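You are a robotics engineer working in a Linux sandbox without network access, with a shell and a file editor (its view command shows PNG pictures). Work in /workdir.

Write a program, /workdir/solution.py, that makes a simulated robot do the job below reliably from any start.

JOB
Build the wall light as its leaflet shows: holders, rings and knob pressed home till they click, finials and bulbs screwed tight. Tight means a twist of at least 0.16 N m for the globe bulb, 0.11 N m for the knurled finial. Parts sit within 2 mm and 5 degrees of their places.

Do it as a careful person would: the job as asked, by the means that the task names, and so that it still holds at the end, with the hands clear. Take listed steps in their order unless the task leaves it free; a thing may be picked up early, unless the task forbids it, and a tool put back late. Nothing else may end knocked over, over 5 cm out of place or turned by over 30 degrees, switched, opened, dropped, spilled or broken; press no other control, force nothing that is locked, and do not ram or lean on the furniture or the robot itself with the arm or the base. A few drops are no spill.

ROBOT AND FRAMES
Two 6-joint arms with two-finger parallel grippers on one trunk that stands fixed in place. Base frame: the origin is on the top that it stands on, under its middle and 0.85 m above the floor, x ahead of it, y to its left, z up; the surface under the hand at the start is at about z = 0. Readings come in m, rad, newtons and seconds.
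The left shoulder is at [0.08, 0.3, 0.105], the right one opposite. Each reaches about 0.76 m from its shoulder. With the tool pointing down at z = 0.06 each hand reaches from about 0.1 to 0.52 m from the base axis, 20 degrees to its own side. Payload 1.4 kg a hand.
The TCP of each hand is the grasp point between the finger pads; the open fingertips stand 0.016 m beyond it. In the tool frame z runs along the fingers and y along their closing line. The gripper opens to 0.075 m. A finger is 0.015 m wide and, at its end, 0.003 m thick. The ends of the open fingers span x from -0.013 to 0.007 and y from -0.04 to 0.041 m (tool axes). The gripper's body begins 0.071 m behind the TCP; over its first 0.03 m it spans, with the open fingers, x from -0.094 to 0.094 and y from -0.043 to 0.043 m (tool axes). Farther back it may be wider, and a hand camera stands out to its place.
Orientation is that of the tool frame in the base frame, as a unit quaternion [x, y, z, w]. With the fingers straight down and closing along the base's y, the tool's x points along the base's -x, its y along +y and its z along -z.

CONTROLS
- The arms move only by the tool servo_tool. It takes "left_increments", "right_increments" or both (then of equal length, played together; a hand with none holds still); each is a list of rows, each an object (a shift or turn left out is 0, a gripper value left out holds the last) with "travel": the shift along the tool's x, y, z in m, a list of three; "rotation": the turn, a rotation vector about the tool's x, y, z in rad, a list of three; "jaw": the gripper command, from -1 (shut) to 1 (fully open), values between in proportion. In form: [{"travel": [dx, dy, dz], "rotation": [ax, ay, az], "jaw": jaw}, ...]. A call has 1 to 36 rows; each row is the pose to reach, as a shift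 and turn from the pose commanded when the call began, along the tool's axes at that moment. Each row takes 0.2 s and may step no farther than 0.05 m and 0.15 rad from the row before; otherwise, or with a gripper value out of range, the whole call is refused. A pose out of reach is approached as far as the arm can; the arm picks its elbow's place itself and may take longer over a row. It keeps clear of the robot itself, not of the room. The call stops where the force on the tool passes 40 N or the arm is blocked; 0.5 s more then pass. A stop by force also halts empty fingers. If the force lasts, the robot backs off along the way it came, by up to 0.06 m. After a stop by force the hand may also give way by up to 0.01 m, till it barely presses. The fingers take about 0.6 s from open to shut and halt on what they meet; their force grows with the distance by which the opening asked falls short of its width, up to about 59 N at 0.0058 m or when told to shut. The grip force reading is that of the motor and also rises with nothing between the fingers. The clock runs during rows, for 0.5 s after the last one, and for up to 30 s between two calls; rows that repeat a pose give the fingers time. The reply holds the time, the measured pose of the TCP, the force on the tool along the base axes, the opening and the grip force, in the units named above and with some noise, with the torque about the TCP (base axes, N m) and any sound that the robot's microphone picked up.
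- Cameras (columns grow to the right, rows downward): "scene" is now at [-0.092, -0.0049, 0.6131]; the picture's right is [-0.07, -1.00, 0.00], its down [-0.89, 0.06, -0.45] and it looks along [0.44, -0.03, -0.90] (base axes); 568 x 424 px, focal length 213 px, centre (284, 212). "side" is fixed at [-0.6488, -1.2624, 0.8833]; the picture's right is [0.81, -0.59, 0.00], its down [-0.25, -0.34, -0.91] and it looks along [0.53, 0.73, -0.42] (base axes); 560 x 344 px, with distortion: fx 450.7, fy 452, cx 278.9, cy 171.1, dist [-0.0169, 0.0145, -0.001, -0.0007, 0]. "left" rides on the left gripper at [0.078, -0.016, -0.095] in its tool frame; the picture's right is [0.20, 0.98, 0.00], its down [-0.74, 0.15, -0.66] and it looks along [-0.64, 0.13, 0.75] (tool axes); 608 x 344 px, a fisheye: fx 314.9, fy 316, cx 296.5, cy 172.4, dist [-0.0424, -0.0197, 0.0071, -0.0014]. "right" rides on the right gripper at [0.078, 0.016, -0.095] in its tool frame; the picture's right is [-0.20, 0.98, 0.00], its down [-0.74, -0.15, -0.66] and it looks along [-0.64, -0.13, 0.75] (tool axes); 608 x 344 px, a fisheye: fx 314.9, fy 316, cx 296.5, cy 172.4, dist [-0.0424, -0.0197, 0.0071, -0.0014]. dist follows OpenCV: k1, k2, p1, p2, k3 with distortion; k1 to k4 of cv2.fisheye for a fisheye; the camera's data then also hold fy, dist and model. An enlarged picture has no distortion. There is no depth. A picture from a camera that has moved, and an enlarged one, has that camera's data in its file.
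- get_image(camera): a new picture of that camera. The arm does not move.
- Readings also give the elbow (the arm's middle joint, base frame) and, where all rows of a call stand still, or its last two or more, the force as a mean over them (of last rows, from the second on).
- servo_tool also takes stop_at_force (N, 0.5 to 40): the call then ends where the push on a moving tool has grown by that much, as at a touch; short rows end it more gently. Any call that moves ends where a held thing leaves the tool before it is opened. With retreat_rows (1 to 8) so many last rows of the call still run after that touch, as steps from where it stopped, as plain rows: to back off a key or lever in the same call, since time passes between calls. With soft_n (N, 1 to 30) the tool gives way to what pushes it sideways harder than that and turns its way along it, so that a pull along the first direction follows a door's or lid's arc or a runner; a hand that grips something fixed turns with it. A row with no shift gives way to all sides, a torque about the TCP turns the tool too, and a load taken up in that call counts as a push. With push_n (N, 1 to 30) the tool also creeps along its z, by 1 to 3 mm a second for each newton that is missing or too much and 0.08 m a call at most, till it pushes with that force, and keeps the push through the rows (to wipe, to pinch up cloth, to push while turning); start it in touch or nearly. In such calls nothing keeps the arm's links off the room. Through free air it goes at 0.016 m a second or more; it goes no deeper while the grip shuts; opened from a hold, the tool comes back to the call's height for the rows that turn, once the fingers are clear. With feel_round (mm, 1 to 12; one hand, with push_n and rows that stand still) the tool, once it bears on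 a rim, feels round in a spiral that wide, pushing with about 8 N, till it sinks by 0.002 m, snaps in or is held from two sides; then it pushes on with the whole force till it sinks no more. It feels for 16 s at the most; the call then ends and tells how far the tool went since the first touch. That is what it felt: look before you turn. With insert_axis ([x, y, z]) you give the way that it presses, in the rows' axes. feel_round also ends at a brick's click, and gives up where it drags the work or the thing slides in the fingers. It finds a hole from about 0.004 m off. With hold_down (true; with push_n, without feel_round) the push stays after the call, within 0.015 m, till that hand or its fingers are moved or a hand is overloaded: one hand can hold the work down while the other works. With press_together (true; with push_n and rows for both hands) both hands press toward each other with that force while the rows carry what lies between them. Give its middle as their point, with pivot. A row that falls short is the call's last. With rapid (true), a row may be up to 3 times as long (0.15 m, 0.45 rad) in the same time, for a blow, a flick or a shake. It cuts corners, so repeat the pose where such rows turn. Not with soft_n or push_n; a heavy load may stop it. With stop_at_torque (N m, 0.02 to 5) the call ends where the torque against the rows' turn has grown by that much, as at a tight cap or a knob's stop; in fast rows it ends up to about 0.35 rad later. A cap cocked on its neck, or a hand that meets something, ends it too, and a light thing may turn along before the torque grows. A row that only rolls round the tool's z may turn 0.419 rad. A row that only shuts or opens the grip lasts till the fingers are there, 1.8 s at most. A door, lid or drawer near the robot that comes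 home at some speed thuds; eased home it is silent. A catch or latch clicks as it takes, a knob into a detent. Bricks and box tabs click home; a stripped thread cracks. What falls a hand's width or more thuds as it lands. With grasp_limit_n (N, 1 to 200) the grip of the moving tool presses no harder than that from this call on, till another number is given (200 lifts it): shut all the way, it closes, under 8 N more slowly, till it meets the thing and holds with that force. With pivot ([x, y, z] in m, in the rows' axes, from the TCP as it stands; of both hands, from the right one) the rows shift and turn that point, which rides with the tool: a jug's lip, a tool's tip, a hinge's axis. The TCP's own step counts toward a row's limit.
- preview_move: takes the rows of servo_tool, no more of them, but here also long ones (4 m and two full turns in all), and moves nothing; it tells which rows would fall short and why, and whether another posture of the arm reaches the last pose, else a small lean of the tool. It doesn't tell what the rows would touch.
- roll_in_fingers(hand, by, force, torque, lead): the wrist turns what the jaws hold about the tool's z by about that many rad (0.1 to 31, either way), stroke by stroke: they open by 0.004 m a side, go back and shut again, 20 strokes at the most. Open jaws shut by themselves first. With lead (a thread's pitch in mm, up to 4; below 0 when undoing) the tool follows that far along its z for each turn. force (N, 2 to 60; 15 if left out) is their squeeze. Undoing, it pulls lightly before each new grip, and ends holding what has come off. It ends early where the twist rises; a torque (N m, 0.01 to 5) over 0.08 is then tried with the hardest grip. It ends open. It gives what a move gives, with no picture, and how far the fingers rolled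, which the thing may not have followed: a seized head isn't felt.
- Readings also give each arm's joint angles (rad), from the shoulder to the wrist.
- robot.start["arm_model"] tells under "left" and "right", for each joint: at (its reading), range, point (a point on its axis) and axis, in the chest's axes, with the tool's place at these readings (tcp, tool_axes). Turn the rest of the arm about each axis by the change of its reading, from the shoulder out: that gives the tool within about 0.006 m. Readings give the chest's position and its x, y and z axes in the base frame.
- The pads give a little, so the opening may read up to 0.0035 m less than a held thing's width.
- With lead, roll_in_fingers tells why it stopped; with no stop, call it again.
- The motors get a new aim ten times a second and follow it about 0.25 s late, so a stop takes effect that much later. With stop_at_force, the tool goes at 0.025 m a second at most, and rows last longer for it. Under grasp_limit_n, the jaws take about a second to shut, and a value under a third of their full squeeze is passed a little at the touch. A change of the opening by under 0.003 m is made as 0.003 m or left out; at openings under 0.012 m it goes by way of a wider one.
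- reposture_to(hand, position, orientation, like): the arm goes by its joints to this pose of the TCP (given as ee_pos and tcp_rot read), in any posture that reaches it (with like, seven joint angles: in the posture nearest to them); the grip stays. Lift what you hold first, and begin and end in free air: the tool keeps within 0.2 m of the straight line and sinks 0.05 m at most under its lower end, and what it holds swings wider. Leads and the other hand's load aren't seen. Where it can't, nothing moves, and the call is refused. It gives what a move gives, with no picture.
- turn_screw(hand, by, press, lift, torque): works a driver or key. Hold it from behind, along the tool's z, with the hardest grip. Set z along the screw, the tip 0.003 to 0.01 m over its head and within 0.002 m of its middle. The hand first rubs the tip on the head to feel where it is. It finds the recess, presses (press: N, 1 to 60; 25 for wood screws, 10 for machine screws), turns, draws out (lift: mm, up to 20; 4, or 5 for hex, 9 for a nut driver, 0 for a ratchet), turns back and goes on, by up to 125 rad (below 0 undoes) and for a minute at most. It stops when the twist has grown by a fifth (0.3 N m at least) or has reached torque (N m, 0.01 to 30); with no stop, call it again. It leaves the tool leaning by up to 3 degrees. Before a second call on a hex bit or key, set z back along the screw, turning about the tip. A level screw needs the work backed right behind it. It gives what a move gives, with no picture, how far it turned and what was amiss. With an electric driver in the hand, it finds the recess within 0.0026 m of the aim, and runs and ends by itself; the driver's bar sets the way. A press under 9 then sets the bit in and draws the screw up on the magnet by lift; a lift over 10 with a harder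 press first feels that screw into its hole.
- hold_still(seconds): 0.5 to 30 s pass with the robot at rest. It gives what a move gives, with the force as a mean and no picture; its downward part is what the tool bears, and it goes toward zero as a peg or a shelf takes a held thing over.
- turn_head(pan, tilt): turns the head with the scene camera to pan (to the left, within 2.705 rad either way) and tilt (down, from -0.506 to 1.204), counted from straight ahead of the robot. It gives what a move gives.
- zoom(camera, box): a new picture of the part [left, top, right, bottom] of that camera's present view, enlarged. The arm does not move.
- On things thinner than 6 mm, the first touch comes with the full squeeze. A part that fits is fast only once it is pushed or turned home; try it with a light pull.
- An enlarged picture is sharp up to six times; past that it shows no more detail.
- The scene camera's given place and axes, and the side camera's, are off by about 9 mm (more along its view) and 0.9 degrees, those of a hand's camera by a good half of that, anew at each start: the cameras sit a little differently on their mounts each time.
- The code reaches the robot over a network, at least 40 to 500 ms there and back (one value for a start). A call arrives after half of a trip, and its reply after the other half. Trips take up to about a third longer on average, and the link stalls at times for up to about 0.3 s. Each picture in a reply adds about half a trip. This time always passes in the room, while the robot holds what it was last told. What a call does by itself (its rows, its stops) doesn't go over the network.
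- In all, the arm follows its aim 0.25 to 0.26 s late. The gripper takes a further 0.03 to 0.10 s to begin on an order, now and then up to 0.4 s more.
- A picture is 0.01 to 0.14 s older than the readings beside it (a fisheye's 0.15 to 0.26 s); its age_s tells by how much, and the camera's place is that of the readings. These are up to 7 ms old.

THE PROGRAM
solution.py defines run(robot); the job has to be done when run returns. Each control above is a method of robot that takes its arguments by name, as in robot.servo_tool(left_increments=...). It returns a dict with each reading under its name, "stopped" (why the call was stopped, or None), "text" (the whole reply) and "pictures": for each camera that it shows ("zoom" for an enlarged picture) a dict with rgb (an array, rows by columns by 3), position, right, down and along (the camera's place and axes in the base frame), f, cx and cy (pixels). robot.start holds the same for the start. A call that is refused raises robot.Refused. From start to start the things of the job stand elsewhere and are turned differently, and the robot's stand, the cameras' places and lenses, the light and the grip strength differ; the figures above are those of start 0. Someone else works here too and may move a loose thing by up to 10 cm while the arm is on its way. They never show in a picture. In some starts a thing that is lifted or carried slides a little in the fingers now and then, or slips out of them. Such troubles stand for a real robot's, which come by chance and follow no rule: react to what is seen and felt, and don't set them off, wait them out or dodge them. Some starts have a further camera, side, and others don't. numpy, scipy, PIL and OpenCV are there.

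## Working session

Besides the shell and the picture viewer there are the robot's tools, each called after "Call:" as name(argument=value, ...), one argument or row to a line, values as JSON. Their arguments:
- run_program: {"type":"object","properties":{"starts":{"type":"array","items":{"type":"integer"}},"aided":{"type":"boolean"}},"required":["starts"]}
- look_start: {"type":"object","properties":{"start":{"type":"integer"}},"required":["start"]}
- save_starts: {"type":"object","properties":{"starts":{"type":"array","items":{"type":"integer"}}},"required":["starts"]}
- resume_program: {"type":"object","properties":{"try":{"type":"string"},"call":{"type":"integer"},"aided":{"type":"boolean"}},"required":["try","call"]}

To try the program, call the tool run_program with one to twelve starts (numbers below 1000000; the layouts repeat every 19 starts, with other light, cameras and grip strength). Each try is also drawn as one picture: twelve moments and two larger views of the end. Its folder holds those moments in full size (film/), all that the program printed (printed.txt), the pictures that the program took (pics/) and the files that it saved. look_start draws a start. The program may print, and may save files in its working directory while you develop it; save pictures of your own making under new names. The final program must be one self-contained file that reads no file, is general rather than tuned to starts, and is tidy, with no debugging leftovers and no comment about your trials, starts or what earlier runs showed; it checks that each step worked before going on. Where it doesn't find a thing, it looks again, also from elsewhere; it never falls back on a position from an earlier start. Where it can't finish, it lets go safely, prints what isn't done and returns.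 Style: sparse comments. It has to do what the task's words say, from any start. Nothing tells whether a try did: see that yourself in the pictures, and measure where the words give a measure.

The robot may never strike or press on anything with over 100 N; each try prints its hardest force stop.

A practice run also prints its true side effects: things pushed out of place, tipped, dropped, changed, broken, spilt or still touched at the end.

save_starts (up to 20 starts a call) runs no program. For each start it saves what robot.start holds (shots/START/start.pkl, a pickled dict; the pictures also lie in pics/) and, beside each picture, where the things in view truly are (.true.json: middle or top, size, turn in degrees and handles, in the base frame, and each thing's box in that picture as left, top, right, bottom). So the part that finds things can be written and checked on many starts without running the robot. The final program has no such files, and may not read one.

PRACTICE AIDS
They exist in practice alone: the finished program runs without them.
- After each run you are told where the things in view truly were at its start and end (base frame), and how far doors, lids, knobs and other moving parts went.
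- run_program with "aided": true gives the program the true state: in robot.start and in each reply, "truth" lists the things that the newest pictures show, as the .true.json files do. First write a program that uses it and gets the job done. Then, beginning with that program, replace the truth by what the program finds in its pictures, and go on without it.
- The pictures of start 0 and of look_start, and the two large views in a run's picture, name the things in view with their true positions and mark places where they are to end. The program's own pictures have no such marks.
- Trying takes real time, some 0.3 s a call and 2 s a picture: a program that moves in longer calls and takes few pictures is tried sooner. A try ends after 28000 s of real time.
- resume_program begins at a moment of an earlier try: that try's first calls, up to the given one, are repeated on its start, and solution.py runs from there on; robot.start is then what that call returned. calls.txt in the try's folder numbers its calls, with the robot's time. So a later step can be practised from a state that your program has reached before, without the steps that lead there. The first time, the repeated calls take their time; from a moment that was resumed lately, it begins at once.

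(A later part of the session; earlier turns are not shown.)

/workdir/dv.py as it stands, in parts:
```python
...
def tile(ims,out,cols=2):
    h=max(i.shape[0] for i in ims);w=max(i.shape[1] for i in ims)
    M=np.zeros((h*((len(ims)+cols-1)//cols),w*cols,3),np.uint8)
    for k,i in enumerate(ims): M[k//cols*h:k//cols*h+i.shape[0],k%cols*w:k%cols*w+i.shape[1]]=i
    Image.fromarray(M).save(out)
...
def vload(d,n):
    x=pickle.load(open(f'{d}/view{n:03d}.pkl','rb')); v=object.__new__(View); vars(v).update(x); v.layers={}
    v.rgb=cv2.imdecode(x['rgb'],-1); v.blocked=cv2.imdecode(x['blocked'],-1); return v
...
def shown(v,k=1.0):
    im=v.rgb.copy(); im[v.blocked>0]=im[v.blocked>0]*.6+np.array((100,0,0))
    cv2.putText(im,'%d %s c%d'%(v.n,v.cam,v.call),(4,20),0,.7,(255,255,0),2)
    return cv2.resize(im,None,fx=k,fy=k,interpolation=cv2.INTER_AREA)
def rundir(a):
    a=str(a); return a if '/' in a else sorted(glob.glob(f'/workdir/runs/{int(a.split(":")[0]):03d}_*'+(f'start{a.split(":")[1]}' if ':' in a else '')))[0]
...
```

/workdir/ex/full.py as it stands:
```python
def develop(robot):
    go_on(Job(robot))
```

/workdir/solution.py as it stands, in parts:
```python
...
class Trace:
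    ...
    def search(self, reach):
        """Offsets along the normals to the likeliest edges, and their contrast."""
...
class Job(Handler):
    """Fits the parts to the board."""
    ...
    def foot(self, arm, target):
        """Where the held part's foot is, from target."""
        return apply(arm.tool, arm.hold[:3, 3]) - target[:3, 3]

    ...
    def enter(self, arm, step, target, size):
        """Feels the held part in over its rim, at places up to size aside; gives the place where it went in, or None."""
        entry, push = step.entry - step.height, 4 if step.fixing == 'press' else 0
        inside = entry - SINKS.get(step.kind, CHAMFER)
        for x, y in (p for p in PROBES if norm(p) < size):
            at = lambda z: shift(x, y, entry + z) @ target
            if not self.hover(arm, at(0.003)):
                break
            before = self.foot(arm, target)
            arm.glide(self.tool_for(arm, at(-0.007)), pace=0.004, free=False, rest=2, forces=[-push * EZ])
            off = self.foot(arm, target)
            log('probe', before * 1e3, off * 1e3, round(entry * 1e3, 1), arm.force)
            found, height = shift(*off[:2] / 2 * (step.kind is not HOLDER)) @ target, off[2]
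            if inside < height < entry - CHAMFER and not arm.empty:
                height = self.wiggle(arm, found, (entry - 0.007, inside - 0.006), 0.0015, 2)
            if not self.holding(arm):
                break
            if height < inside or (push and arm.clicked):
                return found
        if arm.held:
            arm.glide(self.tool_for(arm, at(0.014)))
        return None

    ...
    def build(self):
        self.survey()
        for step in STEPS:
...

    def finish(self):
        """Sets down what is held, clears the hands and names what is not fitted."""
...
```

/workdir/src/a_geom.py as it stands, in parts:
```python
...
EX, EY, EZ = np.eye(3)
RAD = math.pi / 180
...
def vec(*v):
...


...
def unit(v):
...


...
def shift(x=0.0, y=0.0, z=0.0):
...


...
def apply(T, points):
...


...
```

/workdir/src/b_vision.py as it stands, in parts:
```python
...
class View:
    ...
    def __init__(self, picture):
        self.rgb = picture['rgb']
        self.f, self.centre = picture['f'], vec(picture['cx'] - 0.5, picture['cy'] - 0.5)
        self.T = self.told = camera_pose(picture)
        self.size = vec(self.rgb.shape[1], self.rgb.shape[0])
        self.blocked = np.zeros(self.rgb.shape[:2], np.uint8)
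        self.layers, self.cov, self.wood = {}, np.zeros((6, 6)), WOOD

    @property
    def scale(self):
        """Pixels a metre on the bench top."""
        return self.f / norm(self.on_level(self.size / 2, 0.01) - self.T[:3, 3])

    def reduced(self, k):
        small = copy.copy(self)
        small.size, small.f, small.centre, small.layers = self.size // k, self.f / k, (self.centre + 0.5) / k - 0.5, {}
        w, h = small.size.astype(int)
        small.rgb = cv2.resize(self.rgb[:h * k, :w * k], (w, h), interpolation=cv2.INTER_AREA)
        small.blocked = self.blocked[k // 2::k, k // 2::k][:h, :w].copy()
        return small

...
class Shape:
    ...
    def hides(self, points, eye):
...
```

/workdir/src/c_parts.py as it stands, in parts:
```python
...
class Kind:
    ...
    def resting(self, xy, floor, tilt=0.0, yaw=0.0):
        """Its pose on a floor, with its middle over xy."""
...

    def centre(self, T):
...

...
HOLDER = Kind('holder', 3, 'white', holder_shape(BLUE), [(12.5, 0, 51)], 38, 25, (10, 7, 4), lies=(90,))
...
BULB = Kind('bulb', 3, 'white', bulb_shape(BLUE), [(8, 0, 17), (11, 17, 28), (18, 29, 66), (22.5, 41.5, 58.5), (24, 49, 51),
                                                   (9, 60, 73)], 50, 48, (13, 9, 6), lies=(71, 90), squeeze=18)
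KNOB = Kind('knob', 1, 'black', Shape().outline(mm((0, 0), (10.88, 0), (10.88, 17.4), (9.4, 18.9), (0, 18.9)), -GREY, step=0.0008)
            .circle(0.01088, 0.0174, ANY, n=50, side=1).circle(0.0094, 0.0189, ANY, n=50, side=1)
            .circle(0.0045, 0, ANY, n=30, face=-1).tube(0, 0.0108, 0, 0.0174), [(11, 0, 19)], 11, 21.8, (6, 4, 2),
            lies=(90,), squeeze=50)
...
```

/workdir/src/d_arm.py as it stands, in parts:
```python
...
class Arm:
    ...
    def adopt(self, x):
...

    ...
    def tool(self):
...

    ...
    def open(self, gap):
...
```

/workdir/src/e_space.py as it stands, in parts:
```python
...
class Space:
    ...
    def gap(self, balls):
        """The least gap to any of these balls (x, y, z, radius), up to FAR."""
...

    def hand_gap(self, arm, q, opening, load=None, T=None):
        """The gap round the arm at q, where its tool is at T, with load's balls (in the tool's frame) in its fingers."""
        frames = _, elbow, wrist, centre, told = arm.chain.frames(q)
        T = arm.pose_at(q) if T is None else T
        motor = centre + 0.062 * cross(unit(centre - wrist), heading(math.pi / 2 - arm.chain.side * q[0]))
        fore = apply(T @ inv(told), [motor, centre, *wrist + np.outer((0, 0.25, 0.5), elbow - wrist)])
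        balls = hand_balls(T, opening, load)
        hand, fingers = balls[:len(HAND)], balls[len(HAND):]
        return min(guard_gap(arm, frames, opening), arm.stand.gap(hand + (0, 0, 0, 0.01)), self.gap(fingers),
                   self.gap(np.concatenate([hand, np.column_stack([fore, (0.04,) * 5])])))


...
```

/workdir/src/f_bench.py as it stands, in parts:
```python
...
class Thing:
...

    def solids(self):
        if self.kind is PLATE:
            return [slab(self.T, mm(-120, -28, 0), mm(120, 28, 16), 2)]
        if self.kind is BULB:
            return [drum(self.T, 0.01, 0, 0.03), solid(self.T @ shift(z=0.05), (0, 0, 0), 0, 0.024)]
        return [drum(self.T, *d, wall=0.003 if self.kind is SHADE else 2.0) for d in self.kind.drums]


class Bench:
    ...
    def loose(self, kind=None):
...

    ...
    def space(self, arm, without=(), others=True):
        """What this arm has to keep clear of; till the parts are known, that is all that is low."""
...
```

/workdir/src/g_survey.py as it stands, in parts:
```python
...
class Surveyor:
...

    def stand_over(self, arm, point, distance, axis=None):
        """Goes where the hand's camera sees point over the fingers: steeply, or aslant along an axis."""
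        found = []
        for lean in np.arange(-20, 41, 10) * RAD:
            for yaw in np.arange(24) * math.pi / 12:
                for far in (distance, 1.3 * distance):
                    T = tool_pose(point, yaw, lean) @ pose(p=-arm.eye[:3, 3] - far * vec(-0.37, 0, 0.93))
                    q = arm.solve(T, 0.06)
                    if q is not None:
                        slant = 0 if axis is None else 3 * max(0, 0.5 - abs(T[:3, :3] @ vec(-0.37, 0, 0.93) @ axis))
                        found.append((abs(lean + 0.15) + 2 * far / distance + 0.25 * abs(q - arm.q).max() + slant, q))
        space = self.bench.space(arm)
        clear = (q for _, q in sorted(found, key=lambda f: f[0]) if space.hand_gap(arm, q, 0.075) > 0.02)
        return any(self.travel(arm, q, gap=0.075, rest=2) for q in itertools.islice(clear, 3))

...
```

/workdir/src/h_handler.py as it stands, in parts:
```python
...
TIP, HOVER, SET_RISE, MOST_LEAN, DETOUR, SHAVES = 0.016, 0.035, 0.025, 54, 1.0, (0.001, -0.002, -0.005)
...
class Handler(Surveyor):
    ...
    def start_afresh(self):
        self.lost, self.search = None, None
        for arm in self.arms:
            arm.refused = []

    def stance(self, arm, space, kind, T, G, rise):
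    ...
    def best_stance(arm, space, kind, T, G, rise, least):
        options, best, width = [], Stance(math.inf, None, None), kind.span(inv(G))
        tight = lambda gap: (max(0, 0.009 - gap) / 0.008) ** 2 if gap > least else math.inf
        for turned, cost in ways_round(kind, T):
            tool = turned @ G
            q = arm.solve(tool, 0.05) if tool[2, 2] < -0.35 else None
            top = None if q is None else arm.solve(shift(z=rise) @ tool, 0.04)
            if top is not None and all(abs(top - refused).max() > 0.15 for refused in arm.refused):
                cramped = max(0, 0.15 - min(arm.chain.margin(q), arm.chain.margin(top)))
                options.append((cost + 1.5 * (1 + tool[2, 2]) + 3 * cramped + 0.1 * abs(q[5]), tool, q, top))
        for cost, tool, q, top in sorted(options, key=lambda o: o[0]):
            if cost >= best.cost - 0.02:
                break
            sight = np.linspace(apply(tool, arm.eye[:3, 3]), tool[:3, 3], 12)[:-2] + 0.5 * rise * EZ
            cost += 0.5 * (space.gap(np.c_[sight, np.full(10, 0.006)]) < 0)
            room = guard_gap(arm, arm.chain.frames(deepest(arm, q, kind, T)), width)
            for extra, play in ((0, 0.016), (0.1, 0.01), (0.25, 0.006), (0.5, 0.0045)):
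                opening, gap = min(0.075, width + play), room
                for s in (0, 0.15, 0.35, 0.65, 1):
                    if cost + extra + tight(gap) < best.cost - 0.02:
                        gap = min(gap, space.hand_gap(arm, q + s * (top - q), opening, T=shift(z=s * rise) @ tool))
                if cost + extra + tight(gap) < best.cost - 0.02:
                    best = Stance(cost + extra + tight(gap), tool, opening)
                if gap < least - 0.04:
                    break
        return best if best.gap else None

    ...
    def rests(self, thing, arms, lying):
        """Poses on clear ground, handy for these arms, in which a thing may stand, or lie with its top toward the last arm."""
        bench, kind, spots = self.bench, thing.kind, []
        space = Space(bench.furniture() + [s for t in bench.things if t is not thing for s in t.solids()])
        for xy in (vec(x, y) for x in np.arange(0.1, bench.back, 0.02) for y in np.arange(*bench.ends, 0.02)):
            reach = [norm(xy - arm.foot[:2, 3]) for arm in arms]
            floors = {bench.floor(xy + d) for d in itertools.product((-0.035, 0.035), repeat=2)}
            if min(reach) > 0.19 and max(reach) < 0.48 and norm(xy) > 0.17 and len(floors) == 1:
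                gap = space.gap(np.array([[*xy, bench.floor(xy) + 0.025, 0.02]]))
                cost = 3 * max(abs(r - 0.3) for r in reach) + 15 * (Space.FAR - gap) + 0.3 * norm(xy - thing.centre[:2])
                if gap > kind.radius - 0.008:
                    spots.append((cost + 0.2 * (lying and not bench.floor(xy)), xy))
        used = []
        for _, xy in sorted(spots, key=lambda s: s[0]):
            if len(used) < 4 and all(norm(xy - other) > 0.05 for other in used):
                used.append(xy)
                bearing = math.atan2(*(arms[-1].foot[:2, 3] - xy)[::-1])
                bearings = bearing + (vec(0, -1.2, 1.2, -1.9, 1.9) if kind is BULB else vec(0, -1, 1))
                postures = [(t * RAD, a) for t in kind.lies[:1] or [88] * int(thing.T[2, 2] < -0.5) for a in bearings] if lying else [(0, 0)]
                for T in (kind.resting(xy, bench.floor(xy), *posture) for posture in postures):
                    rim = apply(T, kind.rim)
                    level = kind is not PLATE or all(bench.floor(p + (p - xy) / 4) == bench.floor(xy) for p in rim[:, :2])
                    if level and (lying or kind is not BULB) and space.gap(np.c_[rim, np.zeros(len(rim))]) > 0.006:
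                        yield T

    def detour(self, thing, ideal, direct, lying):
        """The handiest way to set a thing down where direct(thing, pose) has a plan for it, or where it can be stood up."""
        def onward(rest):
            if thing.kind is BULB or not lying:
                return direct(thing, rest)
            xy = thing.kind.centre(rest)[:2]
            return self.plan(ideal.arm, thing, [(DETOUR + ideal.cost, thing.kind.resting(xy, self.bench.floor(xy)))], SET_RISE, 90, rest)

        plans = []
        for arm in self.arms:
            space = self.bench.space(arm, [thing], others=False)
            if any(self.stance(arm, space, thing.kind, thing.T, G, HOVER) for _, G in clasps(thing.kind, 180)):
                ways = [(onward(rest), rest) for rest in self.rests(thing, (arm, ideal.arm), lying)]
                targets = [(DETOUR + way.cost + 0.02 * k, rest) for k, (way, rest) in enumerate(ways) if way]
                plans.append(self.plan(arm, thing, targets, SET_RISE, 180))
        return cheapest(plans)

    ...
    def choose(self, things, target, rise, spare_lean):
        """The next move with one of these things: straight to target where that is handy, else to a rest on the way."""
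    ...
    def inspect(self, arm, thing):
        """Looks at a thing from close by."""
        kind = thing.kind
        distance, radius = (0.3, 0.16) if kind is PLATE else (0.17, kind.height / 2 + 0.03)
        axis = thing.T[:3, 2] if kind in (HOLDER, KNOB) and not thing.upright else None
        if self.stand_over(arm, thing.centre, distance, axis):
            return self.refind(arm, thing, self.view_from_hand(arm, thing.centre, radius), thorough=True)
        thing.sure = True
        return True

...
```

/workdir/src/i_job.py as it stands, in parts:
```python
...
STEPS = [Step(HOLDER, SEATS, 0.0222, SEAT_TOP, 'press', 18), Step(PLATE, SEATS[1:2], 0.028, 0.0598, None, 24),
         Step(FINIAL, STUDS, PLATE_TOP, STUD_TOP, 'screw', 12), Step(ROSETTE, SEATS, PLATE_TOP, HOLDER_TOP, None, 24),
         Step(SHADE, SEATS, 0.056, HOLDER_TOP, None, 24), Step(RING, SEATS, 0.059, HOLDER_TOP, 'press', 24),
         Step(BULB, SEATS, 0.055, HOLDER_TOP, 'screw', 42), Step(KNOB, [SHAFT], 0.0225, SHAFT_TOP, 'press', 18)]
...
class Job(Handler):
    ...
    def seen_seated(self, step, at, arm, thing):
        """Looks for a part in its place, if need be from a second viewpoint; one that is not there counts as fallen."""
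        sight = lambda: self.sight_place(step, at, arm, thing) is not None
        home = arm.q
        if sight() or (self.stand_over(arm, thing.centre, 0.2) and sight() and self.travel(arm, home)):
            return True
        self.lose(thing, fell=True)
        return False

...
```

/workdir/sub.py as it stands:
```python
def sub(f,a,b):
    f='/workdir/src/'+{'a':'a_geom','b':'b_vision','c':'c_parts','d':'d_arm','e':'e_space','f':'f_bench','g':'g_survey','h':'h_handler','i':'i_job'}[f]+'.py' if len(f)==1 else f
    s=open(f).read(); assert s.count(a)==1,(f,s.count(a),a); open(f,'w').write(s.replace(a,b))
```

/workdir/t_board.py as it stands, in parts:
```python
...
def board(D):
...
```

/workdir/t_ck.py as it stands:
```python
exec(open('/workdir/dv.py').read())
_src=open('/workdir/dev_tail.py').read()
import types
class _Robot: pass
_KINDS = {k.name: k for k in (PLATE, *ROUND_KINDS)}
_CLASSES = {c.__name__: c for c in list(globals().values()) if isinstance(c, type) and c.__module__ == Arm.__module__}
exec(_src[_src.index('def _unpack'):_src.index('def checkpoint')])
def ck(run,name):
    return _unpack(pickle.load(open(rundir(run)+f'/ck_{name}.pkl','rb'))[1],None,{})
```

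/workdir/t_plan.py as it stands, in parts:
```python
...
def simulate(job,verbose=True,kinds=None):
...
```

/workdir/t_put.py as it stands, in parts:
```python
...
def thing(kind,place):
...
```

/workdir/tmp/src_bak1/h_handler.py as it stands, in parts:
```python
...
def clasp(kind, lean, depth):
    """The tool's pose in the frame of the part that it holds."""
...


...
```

```bash
cd /workdir && cat > tmp/e3.py <<'E'
exec(open('sub.py').read())
sub('e','''    def hand_gap(self, arm, q''','''    def hides(self, eye, point, radius=0.006):
        return self.gap(np.c_[np.linspace(eye, point + 0.022 * unit(eye - point), 14), np.full(14, radius)]) < 0

    def hand_gap(self, arm, q''')
sub('h','''            sight = np.linspace(apply(tool, arm.eye[:3, 3]), tool[:3, 3], 12)[:-2] + 0.5 * rise * EZ
            cost += 0.5 * (space.gap(np.c_[sight, np.full(10, 0.006)]) < 0)
''','''            cost += 0.5 * space.hides(*apply(tool, [arm.eye[:3, 3], 0 * EZ]) + 0.5 * rise * EZ)
''')
sub('g','''    def stand_over(self, arm, point, distance, axis=None):
        """Goes where the hand's camera sees point over the fingers: steeply, or aslant along an axis."""
        found = []
''','''    def stand_over(self, arm, point, distance, thing=None):
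        """Goes where the hand's camera sees point over the fingers; a thing there is to show plainly, with one of its ends."""
        found, others = [], self.bench.space(arm, [thing])
''')
sub('g','''                        slant = 0 if axis is None else 3 * max(0, 0.5 - abs(T[:3, :3] @ vec(-0.37, 0, 0.93) @ axis))
                        found.append((abs(lean + 0.15) + 2 * far / distance + 0.25 * abs(q - arm.q).max() + slant, q))
''','''                        eye, cost = apply(T, arm.eye[:3, 3]), abs(lean + 0.15) + 2 * far / distance + 0.25 * abs(q - arm.q).max()
                        if thing:
                            cost += sum(others.hides(eye, point, radius) for radius in (0.003, 0.012))
                            cost += 6 * (thing.kind in (HOLDER, KNOB)) * max(0, 0.5 - abs(unit(eye - point) @ thing.T[:3, 2]))
                        found.append((cost, q))
''')
sub('h','''        axis = thing.T[:3, 2] if kind in (HOLDER, KNOB) and not thing.upright else None
        if self.stand_over(arm, thing.centre, distance, axis):''','''        if self.stand_over(arm, thing.centre, distance, thing):''')
sub('i','self.stand_over(arm, thing.centre, 0.2)','self.stand_over(arm, thing.centre, 0.2, thing)')
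sub('h','''                bearings = bearing + (vec(0, -1.2, 1.2, -1.9, 1.9) if kind is BULB else vec(0, -1, 1))
                postures = [(t * RAD, a) for t in kind.lies[:1] or [88] * int(thing.T[2, 2] < -0.5) for a in bearings] if lying else [(0, 0)]
''','''                postures = [(t * RAD, bearing + a) for t in kind.lies[:1] or [88] * capsized for a in turns] if lying else [(0, 0)]
''')
sub('h','''        used = []
        for _, xy in''','''        used, capsized = [], bool(thing.T[2, 2] < -0.5)
        turns = (-1.3, 1.3, -1.6, 1.6, -1.9, 1.9, math.pi) if capsized else (0, -1.2, 1.2, -1.9, 1.9) if kind is BULB else (0, -1, 1)
        for _, xy in''')
sub('h','''                targets = [(DETOUR + way.cost + 0.02 * k, rest) for k, (way, rest) in enumerate(ways) if way]
''','''                targets = [(DETOUR + (way.cost if way else 8) + 0.02 * k, rest) for k, (way, rest) in enumerate(ways)
                           if way or (lying and thing.capsized)]
''')
sub('h','used, capsized = [], bool(thing.T[2, 2] < -0.5)','used, capsized = [], thing.capsized')
sub('f','''    def solids(self):''','''    @property
    def capsized(self):
        return bool(self.T[2, 2] < -0.5)

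    def solids(self):''')
E
python3 tmp/e3.py; cat > t_h84.py <<'E'
exec(open('/workdir/t_ck.py').read())
job=ck('43:84','holder1'); job.stances={}; job.start_afresh()
b=job.bench
for a in job.arms: a.adopt(a.x)
for step in (STEPS[0],STEPS[2],STEPS[3],STEPS[4],STEPS[7]):
    th=b.loose(step.kind)[0]; T0=th.T
    if step.kind is not HOLDER: th.T=step.kind.resting((.14,.5),0,math.pi)
    target=b.board@shift(*step.places[-1],step.height); s=''
    for n in range(6):
        t0=time.time(); p=job.choose([th],target,step.rise,step.lean)
        if not p: s+=' NONE'; break
        s+=' | %s lean %d cost %.1f %s %s %ds'%(p.arm.name,math.atan2(p.clasp[0,2],-p.clasp[2,2])/RAD,p.cost,(th.kind.centre(p.target)*1e3).round(),p.target[:3,2].round(1),time.time()-t0)
        if p.target is target: break
        th.T=p.target
    print(step.kind.name,s); th.T=T0
E
python3 t_h84.py
```

```text
holder  | left lean 138 cost 7.6 [100. 614.  12.] [-1.   0.1  0. ] 17s | left lean 54 cost 2.3 [100. 614.  25.] [0. 0. 1.] 0s | left lean 0 cost 0.0 [215. 366.  48.] [0. 0. 1.] 0s
finial  NONE
rosette  | left lean 144 cost 11.3 [260. 654.  27.] [ 1.  -0.2  0. ] 5s NONE
shade  NONE
knob  NONE
```

```bash
cd /workdir && cat > t_h85.py <<'E'
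exec(open('/workdir/t_ck.py').read())
job=ck('43:84','holder1'); job.stances={}; job.start_afresh()
b=job.bench
b.things=[t for t in b.things if t.fitted or t.kind is not HOLDER]
for a in job.arms: a.adopt(a.x)
for step in [STEPS[int(k)] for k in sys.argv[1]]:
  for xy in ((.1,.62),(.36,.4)):
    th=b.loose(step.kind)[0]; T0=th.T
    th.T=step.kind.resting(xy,0,math.pi)
    target=b.board@shift(*step.places[-1],step.height); s=''
    for n in range(5):
        t0=time.time(); p=job.choose([th],target,step.rise,step.lean)
        if not p: s+=' NONE %ds'%(time.time()-t0); break
        s+=' | %s lean %d cost %.1f %s %s %ds'%(p.arm.name,math.atan2(p.clasp[0,2],-p.clasp[2,2])/RAD,p.cost,(th.kind.centre(p.target)*1e3).round(),p.target[:3,2].round(1),time.time()-t0)
        if p.target is target: break
        th.T=p.target
    print(step.kind.name,xy,s); th.T=T0
E
(python3 t_h85.py 27 > tmp/o1.txt &); python3 t_h85.py 34; sleep 15; cat tmp/o1.txt; grep -h "LOST" runs/0{34,37,42,43}_*/log.txt | awk '{print $5}' | sort | uniq -c
```

```text
rosette (0.1, 0.62)  | left lean 144 cost 11.3 [260. 654.  27.] [ 1.  -0.2  0. ] 5s NONE 2s
rosette (0.36, 0.4)  | left lean -132 cost 7.3 [100. 594.  22.] [ 0.9 -0.4  0. ] 11s | left lean -35 cost 3.1 [100. 594.   6.] [0. 0. 1.] 1s | left lean 0 cost 0.1 [215. 366.  50.] [0. 0. 1.] 0s
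shade (0.1, 0.62)  NONE 2s
shade (0.36, 0.4)  NONE 3s
      1 bulb
      4 finial
      5 holder
      1 plate
      2 rosette
```

```bash
cd /workdir && sleep 20; cat tmp/o1.txt; for f in $(grep -l LOST runs/0{34,37,42,43}_*/log.txt); do echo $f; grep -A60 "LOST" $f | grep "LOST\|plan\|DONE\|TROUBLE" | awk '/LOST/{n=0} n++<3' | cut -c18-130; done
```

```text
runs/034_start48/log.txt
 LOST finial 0.0 [270.85 631.35  55.44]
 plan finial left  cost 5.19 [267.79 641.75  12.32] lean 96 0.03 0.034 0.90 0.028 [100.   607.28   9.56] 0.001
 plan finial left  cost 2.35 [ 99.87 606.83   9.56] lean 54 0.37 0.034 0.62 0.034 [160.   587.28  25.  ] 0.001
 LOST finial 0.0 [159.88 585.01  69.02]
 plan finial left direct cost 0.11 [161.44 588.04  23.19] lean 0 0.01 0.034 0.10 0.034 [350.59 247.04  69.  ] 0.0
 DONE finial (0.04, 0.013) -0.0007578146125955809
runs/034_start57/log.txt
 LOST finial 0.0003 [240.2   17.83  62.48]
 plan finial right direct cost 0.10 [241.83  16.25  25.  ] lean 0 0.01 0.034 0.10 0.034 [383.09 -32.83  69.  ] 0.
 DONE finial (0.04, 0.013) 8.79040935724898e-05
runs/037_start59/log.txt
 LOST holder 0.0 [187.03 497.14  65.86]
 plan holder left  cost 2.22 [144.91 492.16  14.06] lean 54 0.50 0.041 0.62 0.041 [340.   216.05  25.3 ] 0.001
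 plan holder left direct cost 0.00 [344.32 214.01  25.3 ] lean 0 0.00 0.041 0.00 0.041 [287.32 113.27  47.5 ] 0.0
runs/037_start63/log.txt
 LOST rosette 0.0 [314.67 403.11 103.4 ]
 plan rosette left direct cost 0.17 [300.94 592.06   9.83] lean 0 0.01 0.060 0.01 0.060 [281.34 312.5   50.  ] 0.
 DONE rosette (0.0, 0.013) True
runs/037_start67/log.txt
 LOST finial 0.0 [183.82 622.33  62.64]
 plan finial left  cost 2.62 [144.23 617.55   8.56] lean -42 0.65 0.034 0.49 0.034 [140.   592.19  25.  ] 0.001
 plan finial left direct cost 0.11 [140.05 592.21  25.  ] lean 0 0.01 0.034 0.11 0.028 [338.07 330.42  69.  ] 0.0
runs/037_start68/log.txt
 LOST rosette 0.0 [343.96 426.92  89.88]
 plan rosette left direct cost 0.24 [335.02 493.17   9.27] lean 0 0.00 0.060 0.09 0.060 [269.21 196.62  50.  ] 0.
 DONE rosette (0.0, 0.013) True
runs/042_start79/log.txt
 LOST bulb 0.0 [290.91  48.94  83.21]
 plan bulb left direct cost 2.37 [ 254.15 -119.61   29.9 ] lean 36 1.15 0.058 0.29 0.064 [337.9  339.41 105.  ] 0
 plan bulb left direct cost 3.07 [ 253.52 -118.08   27.76] lean 48 1.10 0.054 0.52 0.064 [337.9  339.41 105.  ] 0
runs/043_start40/log.txt
 LOST plate 0.0 [391.46 377.91 141.04]
 plan plate left direct cost 0.40 [396.69 393.86  13.53] lean 0 0.22 0.072 0.18 0.066 [270.04 112.52  36.  ] 0.00
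 DONE plate (0.0, 0.013) True
runs/043_start86/log.txt
 LOST holder 0.0 [260.75 506.09  97.34]
 plan holder left direct cost 0.01 [210.46 552.56  32.02] lean 0 0.01 0.041 0.01 0.041 [333.21 369.26  47.7 ] 0.0
 DONE holder (-0.08, 0.013) True
 LOST holder 0.0 [133.35 582.13  89.2 ]
 plan holder left  cost 3.83 [112.7  710.21  14.48] lean 90 0.06 0.041 0.19 0.041 [120.   590.84  12.5 ] 0.001
 plan holder left  cost 2.37 [120.21 591.92  12.5 ] lean -48 0.54 0.041 0.59 0.041 [120.   590.84  25.5 ] 0.001
runs/043_start93/log.txt
 LOST holder 0.0 [360.54 214.92  78.48]
 plan holder left  cost 2.70 [ 77.65 436.24  14.55] lean 60 0.53 0.041 0.76 0.041 [220.    36.53  25.5 ] 0.001
 plan holder left  cost 3.82 [ 77.66 437.26  14.6 ] lean -108 0.14 0.041 0.08 0.041 [220.    36.53  12.5 ] 0.001
 LOST holder 0.0 [355.41  27.6   93.51]
 plan holder right  cost 5.17 [356.84  43.65  49.71] lean -90 1.11 0.031 0.11 0.041 [240.    -3.47  12.5 ] 0.001
 plan holder left direct cost 1.71 [358.17  42.41  46.97] lean -18 1.19 0.041 0.21 0.041 [359.38  29.11  47.7 ] 0
```

```bash
cd /workdir && cat tmp/o1.txt; cat > t_b85.py <<'E'
exec(open('/workdir/t_plan.py').read())
for r in sys.argv[1:]:
    job=ck(r,'survey'); job.stances={}; job.start_afresh()
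    for a in job.arms: a.adopt(a.x)
    print(r,job.bench.back,[(t.centre*1e3).round() for t in job.bench.loose(BULB)])
    print(simulate(job,kinds=['bulb','knob']))
E
python3 t_b85.py 43:85; python3 - <<'E'
exec(open('/workdir/t_ck.py').read())
d=rundir('43:85'); tile([shown(vload(d,n),.8) for n in (35,52,55)],'tmp/a.png',3)
E
```

```text
finial (0.1, 0.62)  NONE 18s
finial (0.36, 0.4)  NONE 18s
knob (0.1, 0.62)  NONE 14s
knob (0.36, 0.4)  NONE 16s
43:85 0.4734687722749149 [array([466., 116.,  24.]), array([ 405., -118.,   56.]), array([ 403., -201.,   55.])]
['MISSING finial', 'bul r84:4.4 l36:1.4']
```

View /workdir/tmp/a.png

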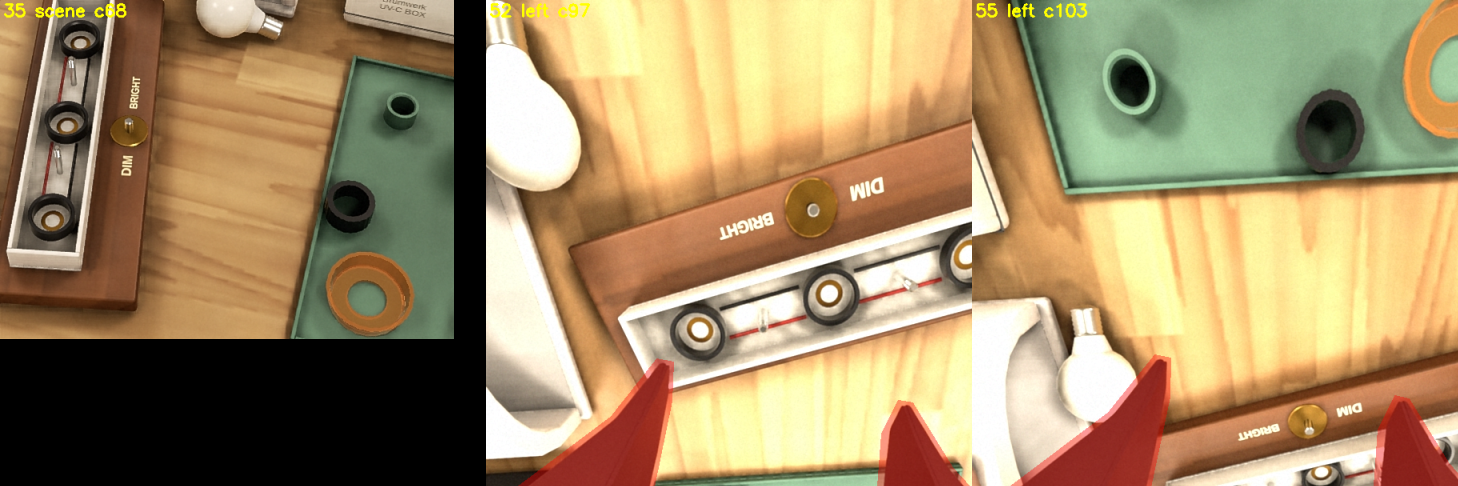

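```bash
cd /workdir && cat src/d_arm.py; cat mk.py
```

```text
# -------------------------------------------------------------------- arms

class Trouble(Exception):
    pass


def fisheye_pixel(lens, d):
    r = math.hypot(d[0], d[1]) + 1e-9
    a = math.atan2(r, d[2])
    a *= 1 + sum(k * a ** (2 * i + 2) for i, k in enumerate(lens['dist']))
    return vec(lens['f'] * a * d[0] / r + lens['cx'], lens['fy'] * a * d[1] / r + lens['cy'])


class Arm:
    """Moves one arm in true coordinates; its reading errors are learnt with its own camera."""
    PLAY = vec(2.6, 0.7, 0.5, 0.7, 0.8, 1.2) * 1e-3
    DRAG = vec(4, 6, 7.5, 5.5, 5, 5) * 1e-3
    STIFF = vec(80, 80, 80, 10, 10, 10)
    # joint offsets, sag per N m, the mount's twist and the camera's twist
    USUAL = np.r_[np.zeros(6), 0, 6e-4, 1.5e-3, 4.5e-3, 0.011, 0, 0, 0, -0.004, 0, -0.014, 0, np.zeros(6)]
    DOUBT = np.r_[0.012, 0.012, 0.016, 0.05, 0.035, 0.04, 1e-6, 4e-4, 1.5e-3, 2e-3, 3e-3, 1e-6,
                  0.015, 0.011, 0.005, 0.007, 0.009, 0.01, 0.004, 0.004, 0.006, 0.006, 0.006, 0.004]

    def __init__(self, robot, name):
        self.robot, self.name = robot, name
        self.chain = Chain(robot.start['arm_model'][name], vec(*robot.start['chest position']))
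        self.lens = robot.start['pictures'][name]
        self.body = Space([rod(0 * EZ, vec(*robot.start['pictures']['scene']['position']), 0.03), drum(np.eye(4), 0.06, 0, 0.04),
                           *(s for k in (1, -1) for s in mount_solids(shift(*self.chain.base[:2] * (1, k))))])
        self.q, self.slack, self.bias = None, np.zeros(6), np.zeros(6)
        self.held, self.hold, self.gap, self.clicked, self.refused = None, None, 0.075, False, []
        self.note(robot.start)
        self.command = self.chain.fk(self.q)
        self.plain_eye = inv(self.command) @ camera_pose(self.lens)
        self.forget()

    def forget(self):
        self.sights, self.cov, self.wood = [], np.diag(self.DOUBT ** 2), WOOD
        self.adopt(self.USUAL.copy())

    def adopt(self, x):
        self.x = x
        self.mount = pose(p=self.chain.base) @ twist(x[12:18]) @ pose(p=-self.chain.base)
        self.unmount, self.eye = inv(self.mount), twist(x[18:]) @ self.plain_eye
        self.foot = shift(*apply(self.mount, self.chain.base)[:2])
        self.stand = Space(mount_solids(self.foot))

    def note(self, reply):
        get = lambda key: reply[f'{self.name}_{key}']
        q = self.chain.ik(pose(Rotation.from_quat(get('tcp_rot')).as_matrix(), get('ee_pos')))
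        self.moved_to(vec(*get('joint angles'))[self.chain.used] if q is None else q)
        self.reply, self.opening = reply, get('opening')
        self.force, self.torque = vec(*get('ft_force')), vec(*get('ft_torque'))

    def moved_to(self, q):
        if self.q is not None:
            self.slack = np.clip(self.slack + (q - self.q) / (self.PLAY + 0.001), -1, 1)
        self.q = q

    def bent(self, q, slack=0.0):
        return q + self.x[:6] + self.x[6:12] * self.chain.weight(q) - self.PLAY * slack

    def pose_at(self, q, slack=0.0):
        return self.mount @ self.chain.fk(self.bent(q, slack))

    @property
    def tool(self):
        return self.pose_at(self.q, self.slack)

    def solve(self, T, margin=0.03):
        """The joint readings at which the tool is truly at T, or None."""
        q = self.chain.ik(self.unmount @ T)
        if q is None or self.chain.margin(q - self.x[:6]) < margin - 0.02:
            return None
        q = q - self.x[:6]
        q = q - self.x[6:12] * self.chain.weight(q)
        return q if self.chain.margin(q) >= margin else None

    def sensitivity(self, q, slack=0.0):
        """The camera's pose and its twist, about the origin, for each number of the model."""
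        points, axes, T = self.chain.axes(self.bent(q, slack))
        joints = adjoint(self.mount) @ np.c_[np.cross(points, axes), axes].T
        T = self.mount @ T
        return T @ self.eye, np.c_[joints, joints * self.chain.weight(q),
                                   adjoint(self.mount @ pose(p=self.chain.base)), adjoint(T)]

    def learn(self, fit, T=None):
        """Refits the model with one more sight of a thing at T, or of the fingers."""
        floor = vec(4, 4, 4, 30, 20, 15) * 1e-4 if T is not None else vec(4, 2, 5, 20, 20, 20) * 1e-4
        weight = np.linalg.inv(4 * np.linalg.inv(fit.info + np.eye(6)) + np.diag(floor ** 2))
        self.sights.append((fit.view.q, fit.view.slack, fit.C, T, weight))
        for _ in range(3):
            H, b = np.diag(self.DOUBT ** -2.0), (self.USUAL - self.x) / self.DOUBT ** 2
            for q, slack, C, T, weight in self.sights:
                if T is None:
                    error, A = untwist(self.eye @ C), np.eye(6, 24, 18)
                else:
                    camera, A = self.sensitivity(q, slack)
                    error, A = untwist(inv(T) @ camera @ C), adjoint(inv(T)) @ A
                H, b = H + A.T @ weight @ A, b - A.T @ weight @ error
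            self.cov = np.linalg.inv(H)
            self.adopt(self.x + self.cov @ b)

    def look(self, point, radius):
        """An enlarged picture of the ball round point, with the fingers masked."""
        d = apply(inv(self.tool @ self.eye), point)
        centre = np.clip(fisheye_pixel(self.lens, d), (12, 4), (596, 340))
        half = min(max(self.lens['f'] * math.atan(radius / norm(d)), 50), 210)
        size = np.minimum((half, 0.6 * half), np.minimum(centre, vec(608, 344) - centre))
        box = [int(round(v)) for v in np.r_[centre - size, centre + size]]
        view = View(self.robot.zoom(camera=self.name, box=box)['pictures']['zoom'])
        q = self.chain.ik(view.told @ inv(self.plain_eye))
        if q is not None:
            self.moved_to(q)
        view.q, view.slack, view.wood = self.q, self.slack, self.wood
        view.T, A = self.sensitivity(self.q, self.slack)
        repeat = adjoint(self.tool) * vec(4, 4, 4, 15, 15, 15) * 1e-4
        view.cov = A @ self.cov @ A.T + repeat @ repeat.T
        for corners in finger_hulls(self.opening):
            view.block(apply(view.T @ inv(self.eye), corners))
        return view

    @property
    def empty(self):
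        return self.opening < self.held.kind.span(self.hold) - 0.007

    def load(self):
        """Points of what the fingers hold, in the tool's frame, as balls of no size."""
        if self.held:
            return np.c_[apply(self.hold, self.held.kind.rim), np.zeros(len(self.held.kind.rim))]

    def rows(self, poses, **jaw):
        moves = [untwist(inv(self.command) @ T).round(7).tolist() for T in poses]
        return {self.name + '_increments': [dict(travel=v[:3], rotation=v[3:], **jaw) for v in moves]}

    def allows(self, path):
        """Would the robot's own guard let the arm run through these joint waypoints?"""
        poses = self.spaced([q + self.bias for q in path], 0.04)
        try:
            return 'would meet' not in self.robot.preview_move(**self.rows(poses[::-1 - len(poses) // 36][::-1]))['text']
        except self.robot.Refused:
            return True

    def play(self, poses, gap=None, **options):
        """Plays commanded poses, given as the arm reads them; tells why it stopped, if it did."""
        if gap is not None:
            self.gap = min(max(gap, 0.0), 0.075)
        for first in range(0, len(poses), 36):
            batch, jaw = poses[first:first + 36], {} if gap is None else {'jaw': self.gap / 0.0375 - 1}
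            reply = self.robot.servo_tool(**self.rows(batch, **jaw), **options)
            self.command = batch[-1]
            self.note(reply)
            self.clicked |= any(sound in reply['text'].lower() for sound in ('snap', 'click'))
            stopped = reply['stopped'] or ('out of reach' if 'out of reach' in reply['text'] else None)
            if stopped:
                self.relax()
                return stopped
        return None

    def relax(self):
        """Commands the pose that the arm is in."""
        self.command = self.chain.fk(self.q + self.bias)
        try:
            self.note(self.robot.reposture_to(hand=self.name, position=self.command[:3, 3].tolist(), orientation=Rotation
                                              .from_matrix(self.command[:3, :3]).as_quat().tolist()))
        except self.robot.Refused:
            pass

    def spaced(self, path, pace, turn=0.14):
        """Rows along joint waypoints, easing in and out."""
        path = [self.chain.ik(self.command)] + list(path)
        fine = np.array([path[0]] + [a + (b - a) * s for a, b in zip(path, path[1:])
                                     for s in np.linspace(0, 1, 2 + int(abs(b - a).max() / 0.02))[1:]])
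        poses = [self.chain.fk(q) for q in fine]
        steps = [max(norm(B[:3, 3] - A[:3, 3]) / pace, norm(rot_of(A, B)) / turn) for A, B in zip(poses, poses[1:])]
        done = np.r_[0, np.cumsum(steps)] + 1e-9 * np.arange(len(poses))
        widths = [0.5] + [1] * math.ceil(done[-1] - 1.4) + [0.6, 0.3] if done[-1] > 1.4 else [1] * math.ceil(done[-1])
        marks = np.cumsum(widths) / sum(widths) * done[-1]
        return [self.chain.fk([np.interp(m, done, column) for column in fine.T]) for m in marks]

    def follow(self, path, rest=1, **options):
        """Runs through joint waypoints, leading the last one by the joints' drag."""
        last = path[-1] - ([self.q] + path)[-2]
        way = np.where(abs(last) > 0.03, np.sign(last), 0)
        self.slack = np.where(way, way, self.slack)
        rows = self.spaced(path[:-1] + [path[-1] + self.bias + self.DRAG * way], 0.04)
        stopped = self.play(rows + rows[-1:] * rest, **options)
        return stopped or self.arrived(path[-1], way, 0.7)

    def arrived(self, goal, way, gain):
        """Learns the sag from a move through free air, unless something has held the arm back."""
        if abs(goal - self.q).max() > 0.06:
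            self.relax()
            return 'held back'
        self.bias = (self.bias + gain * abs(way) * (goal - self.q)).clip(-0.04, 0.04)
        return None

    def glide(self, *poses, pace=0.012, turn=0.14, forces=(), free=True, rest=1, **options):
        """Moves in straight lines through true poses, leading each joint by its drag; at each it may press with a force."""
        start, at, path, way = self.tool, self.q, [], np.zeros(6)
        for goal, force in itertools.zip_longest(poses, forces):
            count = 1 + int(max(norm(goal[:3, 3] - start[:3, 3]) / 0.008, norm(rot_of(start, goal)) / 0.06))
            for k in range(count):
                want = self.solve(blend(start, goal, (k + 1) / count), 0.0)
                if want is None:
                    return 'out of reach'
                want = want + self.PLAY * self.slack
                want = want + self.PLAY * (np.clip(self.slack + (want - self.q) / 0.001, -1, 1) - self.slack)
                way = np.where(abs(want - at) > 0.0008, np.sign(want - at), 0)
                path.append(want + self.bias + self.DRAG * way)
                at = np.where(way, want, at)
            if force is not None:
                path.append(path[-1] + self.pressing(want, force))
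            start = goal
        rows = self.spaced(path, pace, turn)
        stopped = self.play(rows + rows[-1:] * rest, **options)
        return stopped or (self.arrived(want, way, 0.6) if free else None)

    def pressing(self, q, force):
        """How far beyond q the joints are to be commanded to press with this force."""
        return force @ self.chain.jacobian(q)[:3] / self.STIFF

    def settle(self, T, tolerance, point=0 * EZ, tries=4):
        """Brings a point of the tool to within tolerance, sideways, of where it is at T."""
        for _ in range(tries):
            off = apply(self.tool, point) - apply(T, point)
            if norm(off[:2]) < tolerance and abs(off[2]) < 0.0015 and norm(rot_of(self.tool, T)) < 0.008:
                break
            self.glide(T, rest=0)

    def grip(self, squeeze):
        self.play([self.command] * 2, 0.0, grasp_limit_n=squeeze)

    def open(self, gap):
        if abs(gap - self.gap) > 0.002:
            self.play([self.command], gap)
# python3 mk.py experiment.py : builds solution.py = sources + dev harness + experiment
import glob,sys
s=''.join(open(f).read() for f in sorted(glob.glob('/workdir/src/[a-z]_*.py')))
s=s.replace('import collections\n',"import os\nos.environ['OMP_NUM_THREADS']=os.environ['OPENBLAS_NUM_THREADS']='1'\nimport collections\n",1)
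s+=open('/workdir/dev_tail.py').read()+open(sys.argv[1]).read()
compile(s,'solution.py','exec'); open('/workdir/solution.py','w').write(s)
```

```bash
cd /workdir && cat > src/j_run.py <<'E'


def run(robot):
    cv2.setNumThreads(1)
    job = Job(robot)
    try:
        job.build()
    except Exception as reason:
        print(f'Stopped: {reason}')
    undone = job.finish()
    print(f'Not fitted: {", ".join(undone)}' if undone else 'The wall light is built.')
E
cat > mkfinal.py <<'E'
# python3 mkfinal.py [out]: the sources without log lines
import glob,re,sys,ast
s=''.join(open(f).read() for f in sorted(glob.glob('/workdir/src/[a-z]_*.py')))
s=''.join(l for l in s.splitlines(True) if not re.match(r'\s*log\(',l) and not l.rstrip().endswith('# dev'))
assert not re.search(r'(?<![.\w])log\(',s)
compile(s,'solution.py','exec'); open(sys.argv[1] if len(sys.argv)>1 else '/workdir/solution.py','w').write(s); print(len(s.splitlines()),'lines')
E
python3 - <<'E'
exec(open('/workdir/sub.py').read())
sub('i','            before = self.foot(arm, target)\n','            before = self.foot(arm, target)  # dev\n')
E
python3 mkfinal.py tmp/final.py; python3 -m pyflakes tmp/final.py 2>&1 | head; python3 mk.py ex/full.py
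```

```text
2433 lines
python3.13: No module named pyflakes
```

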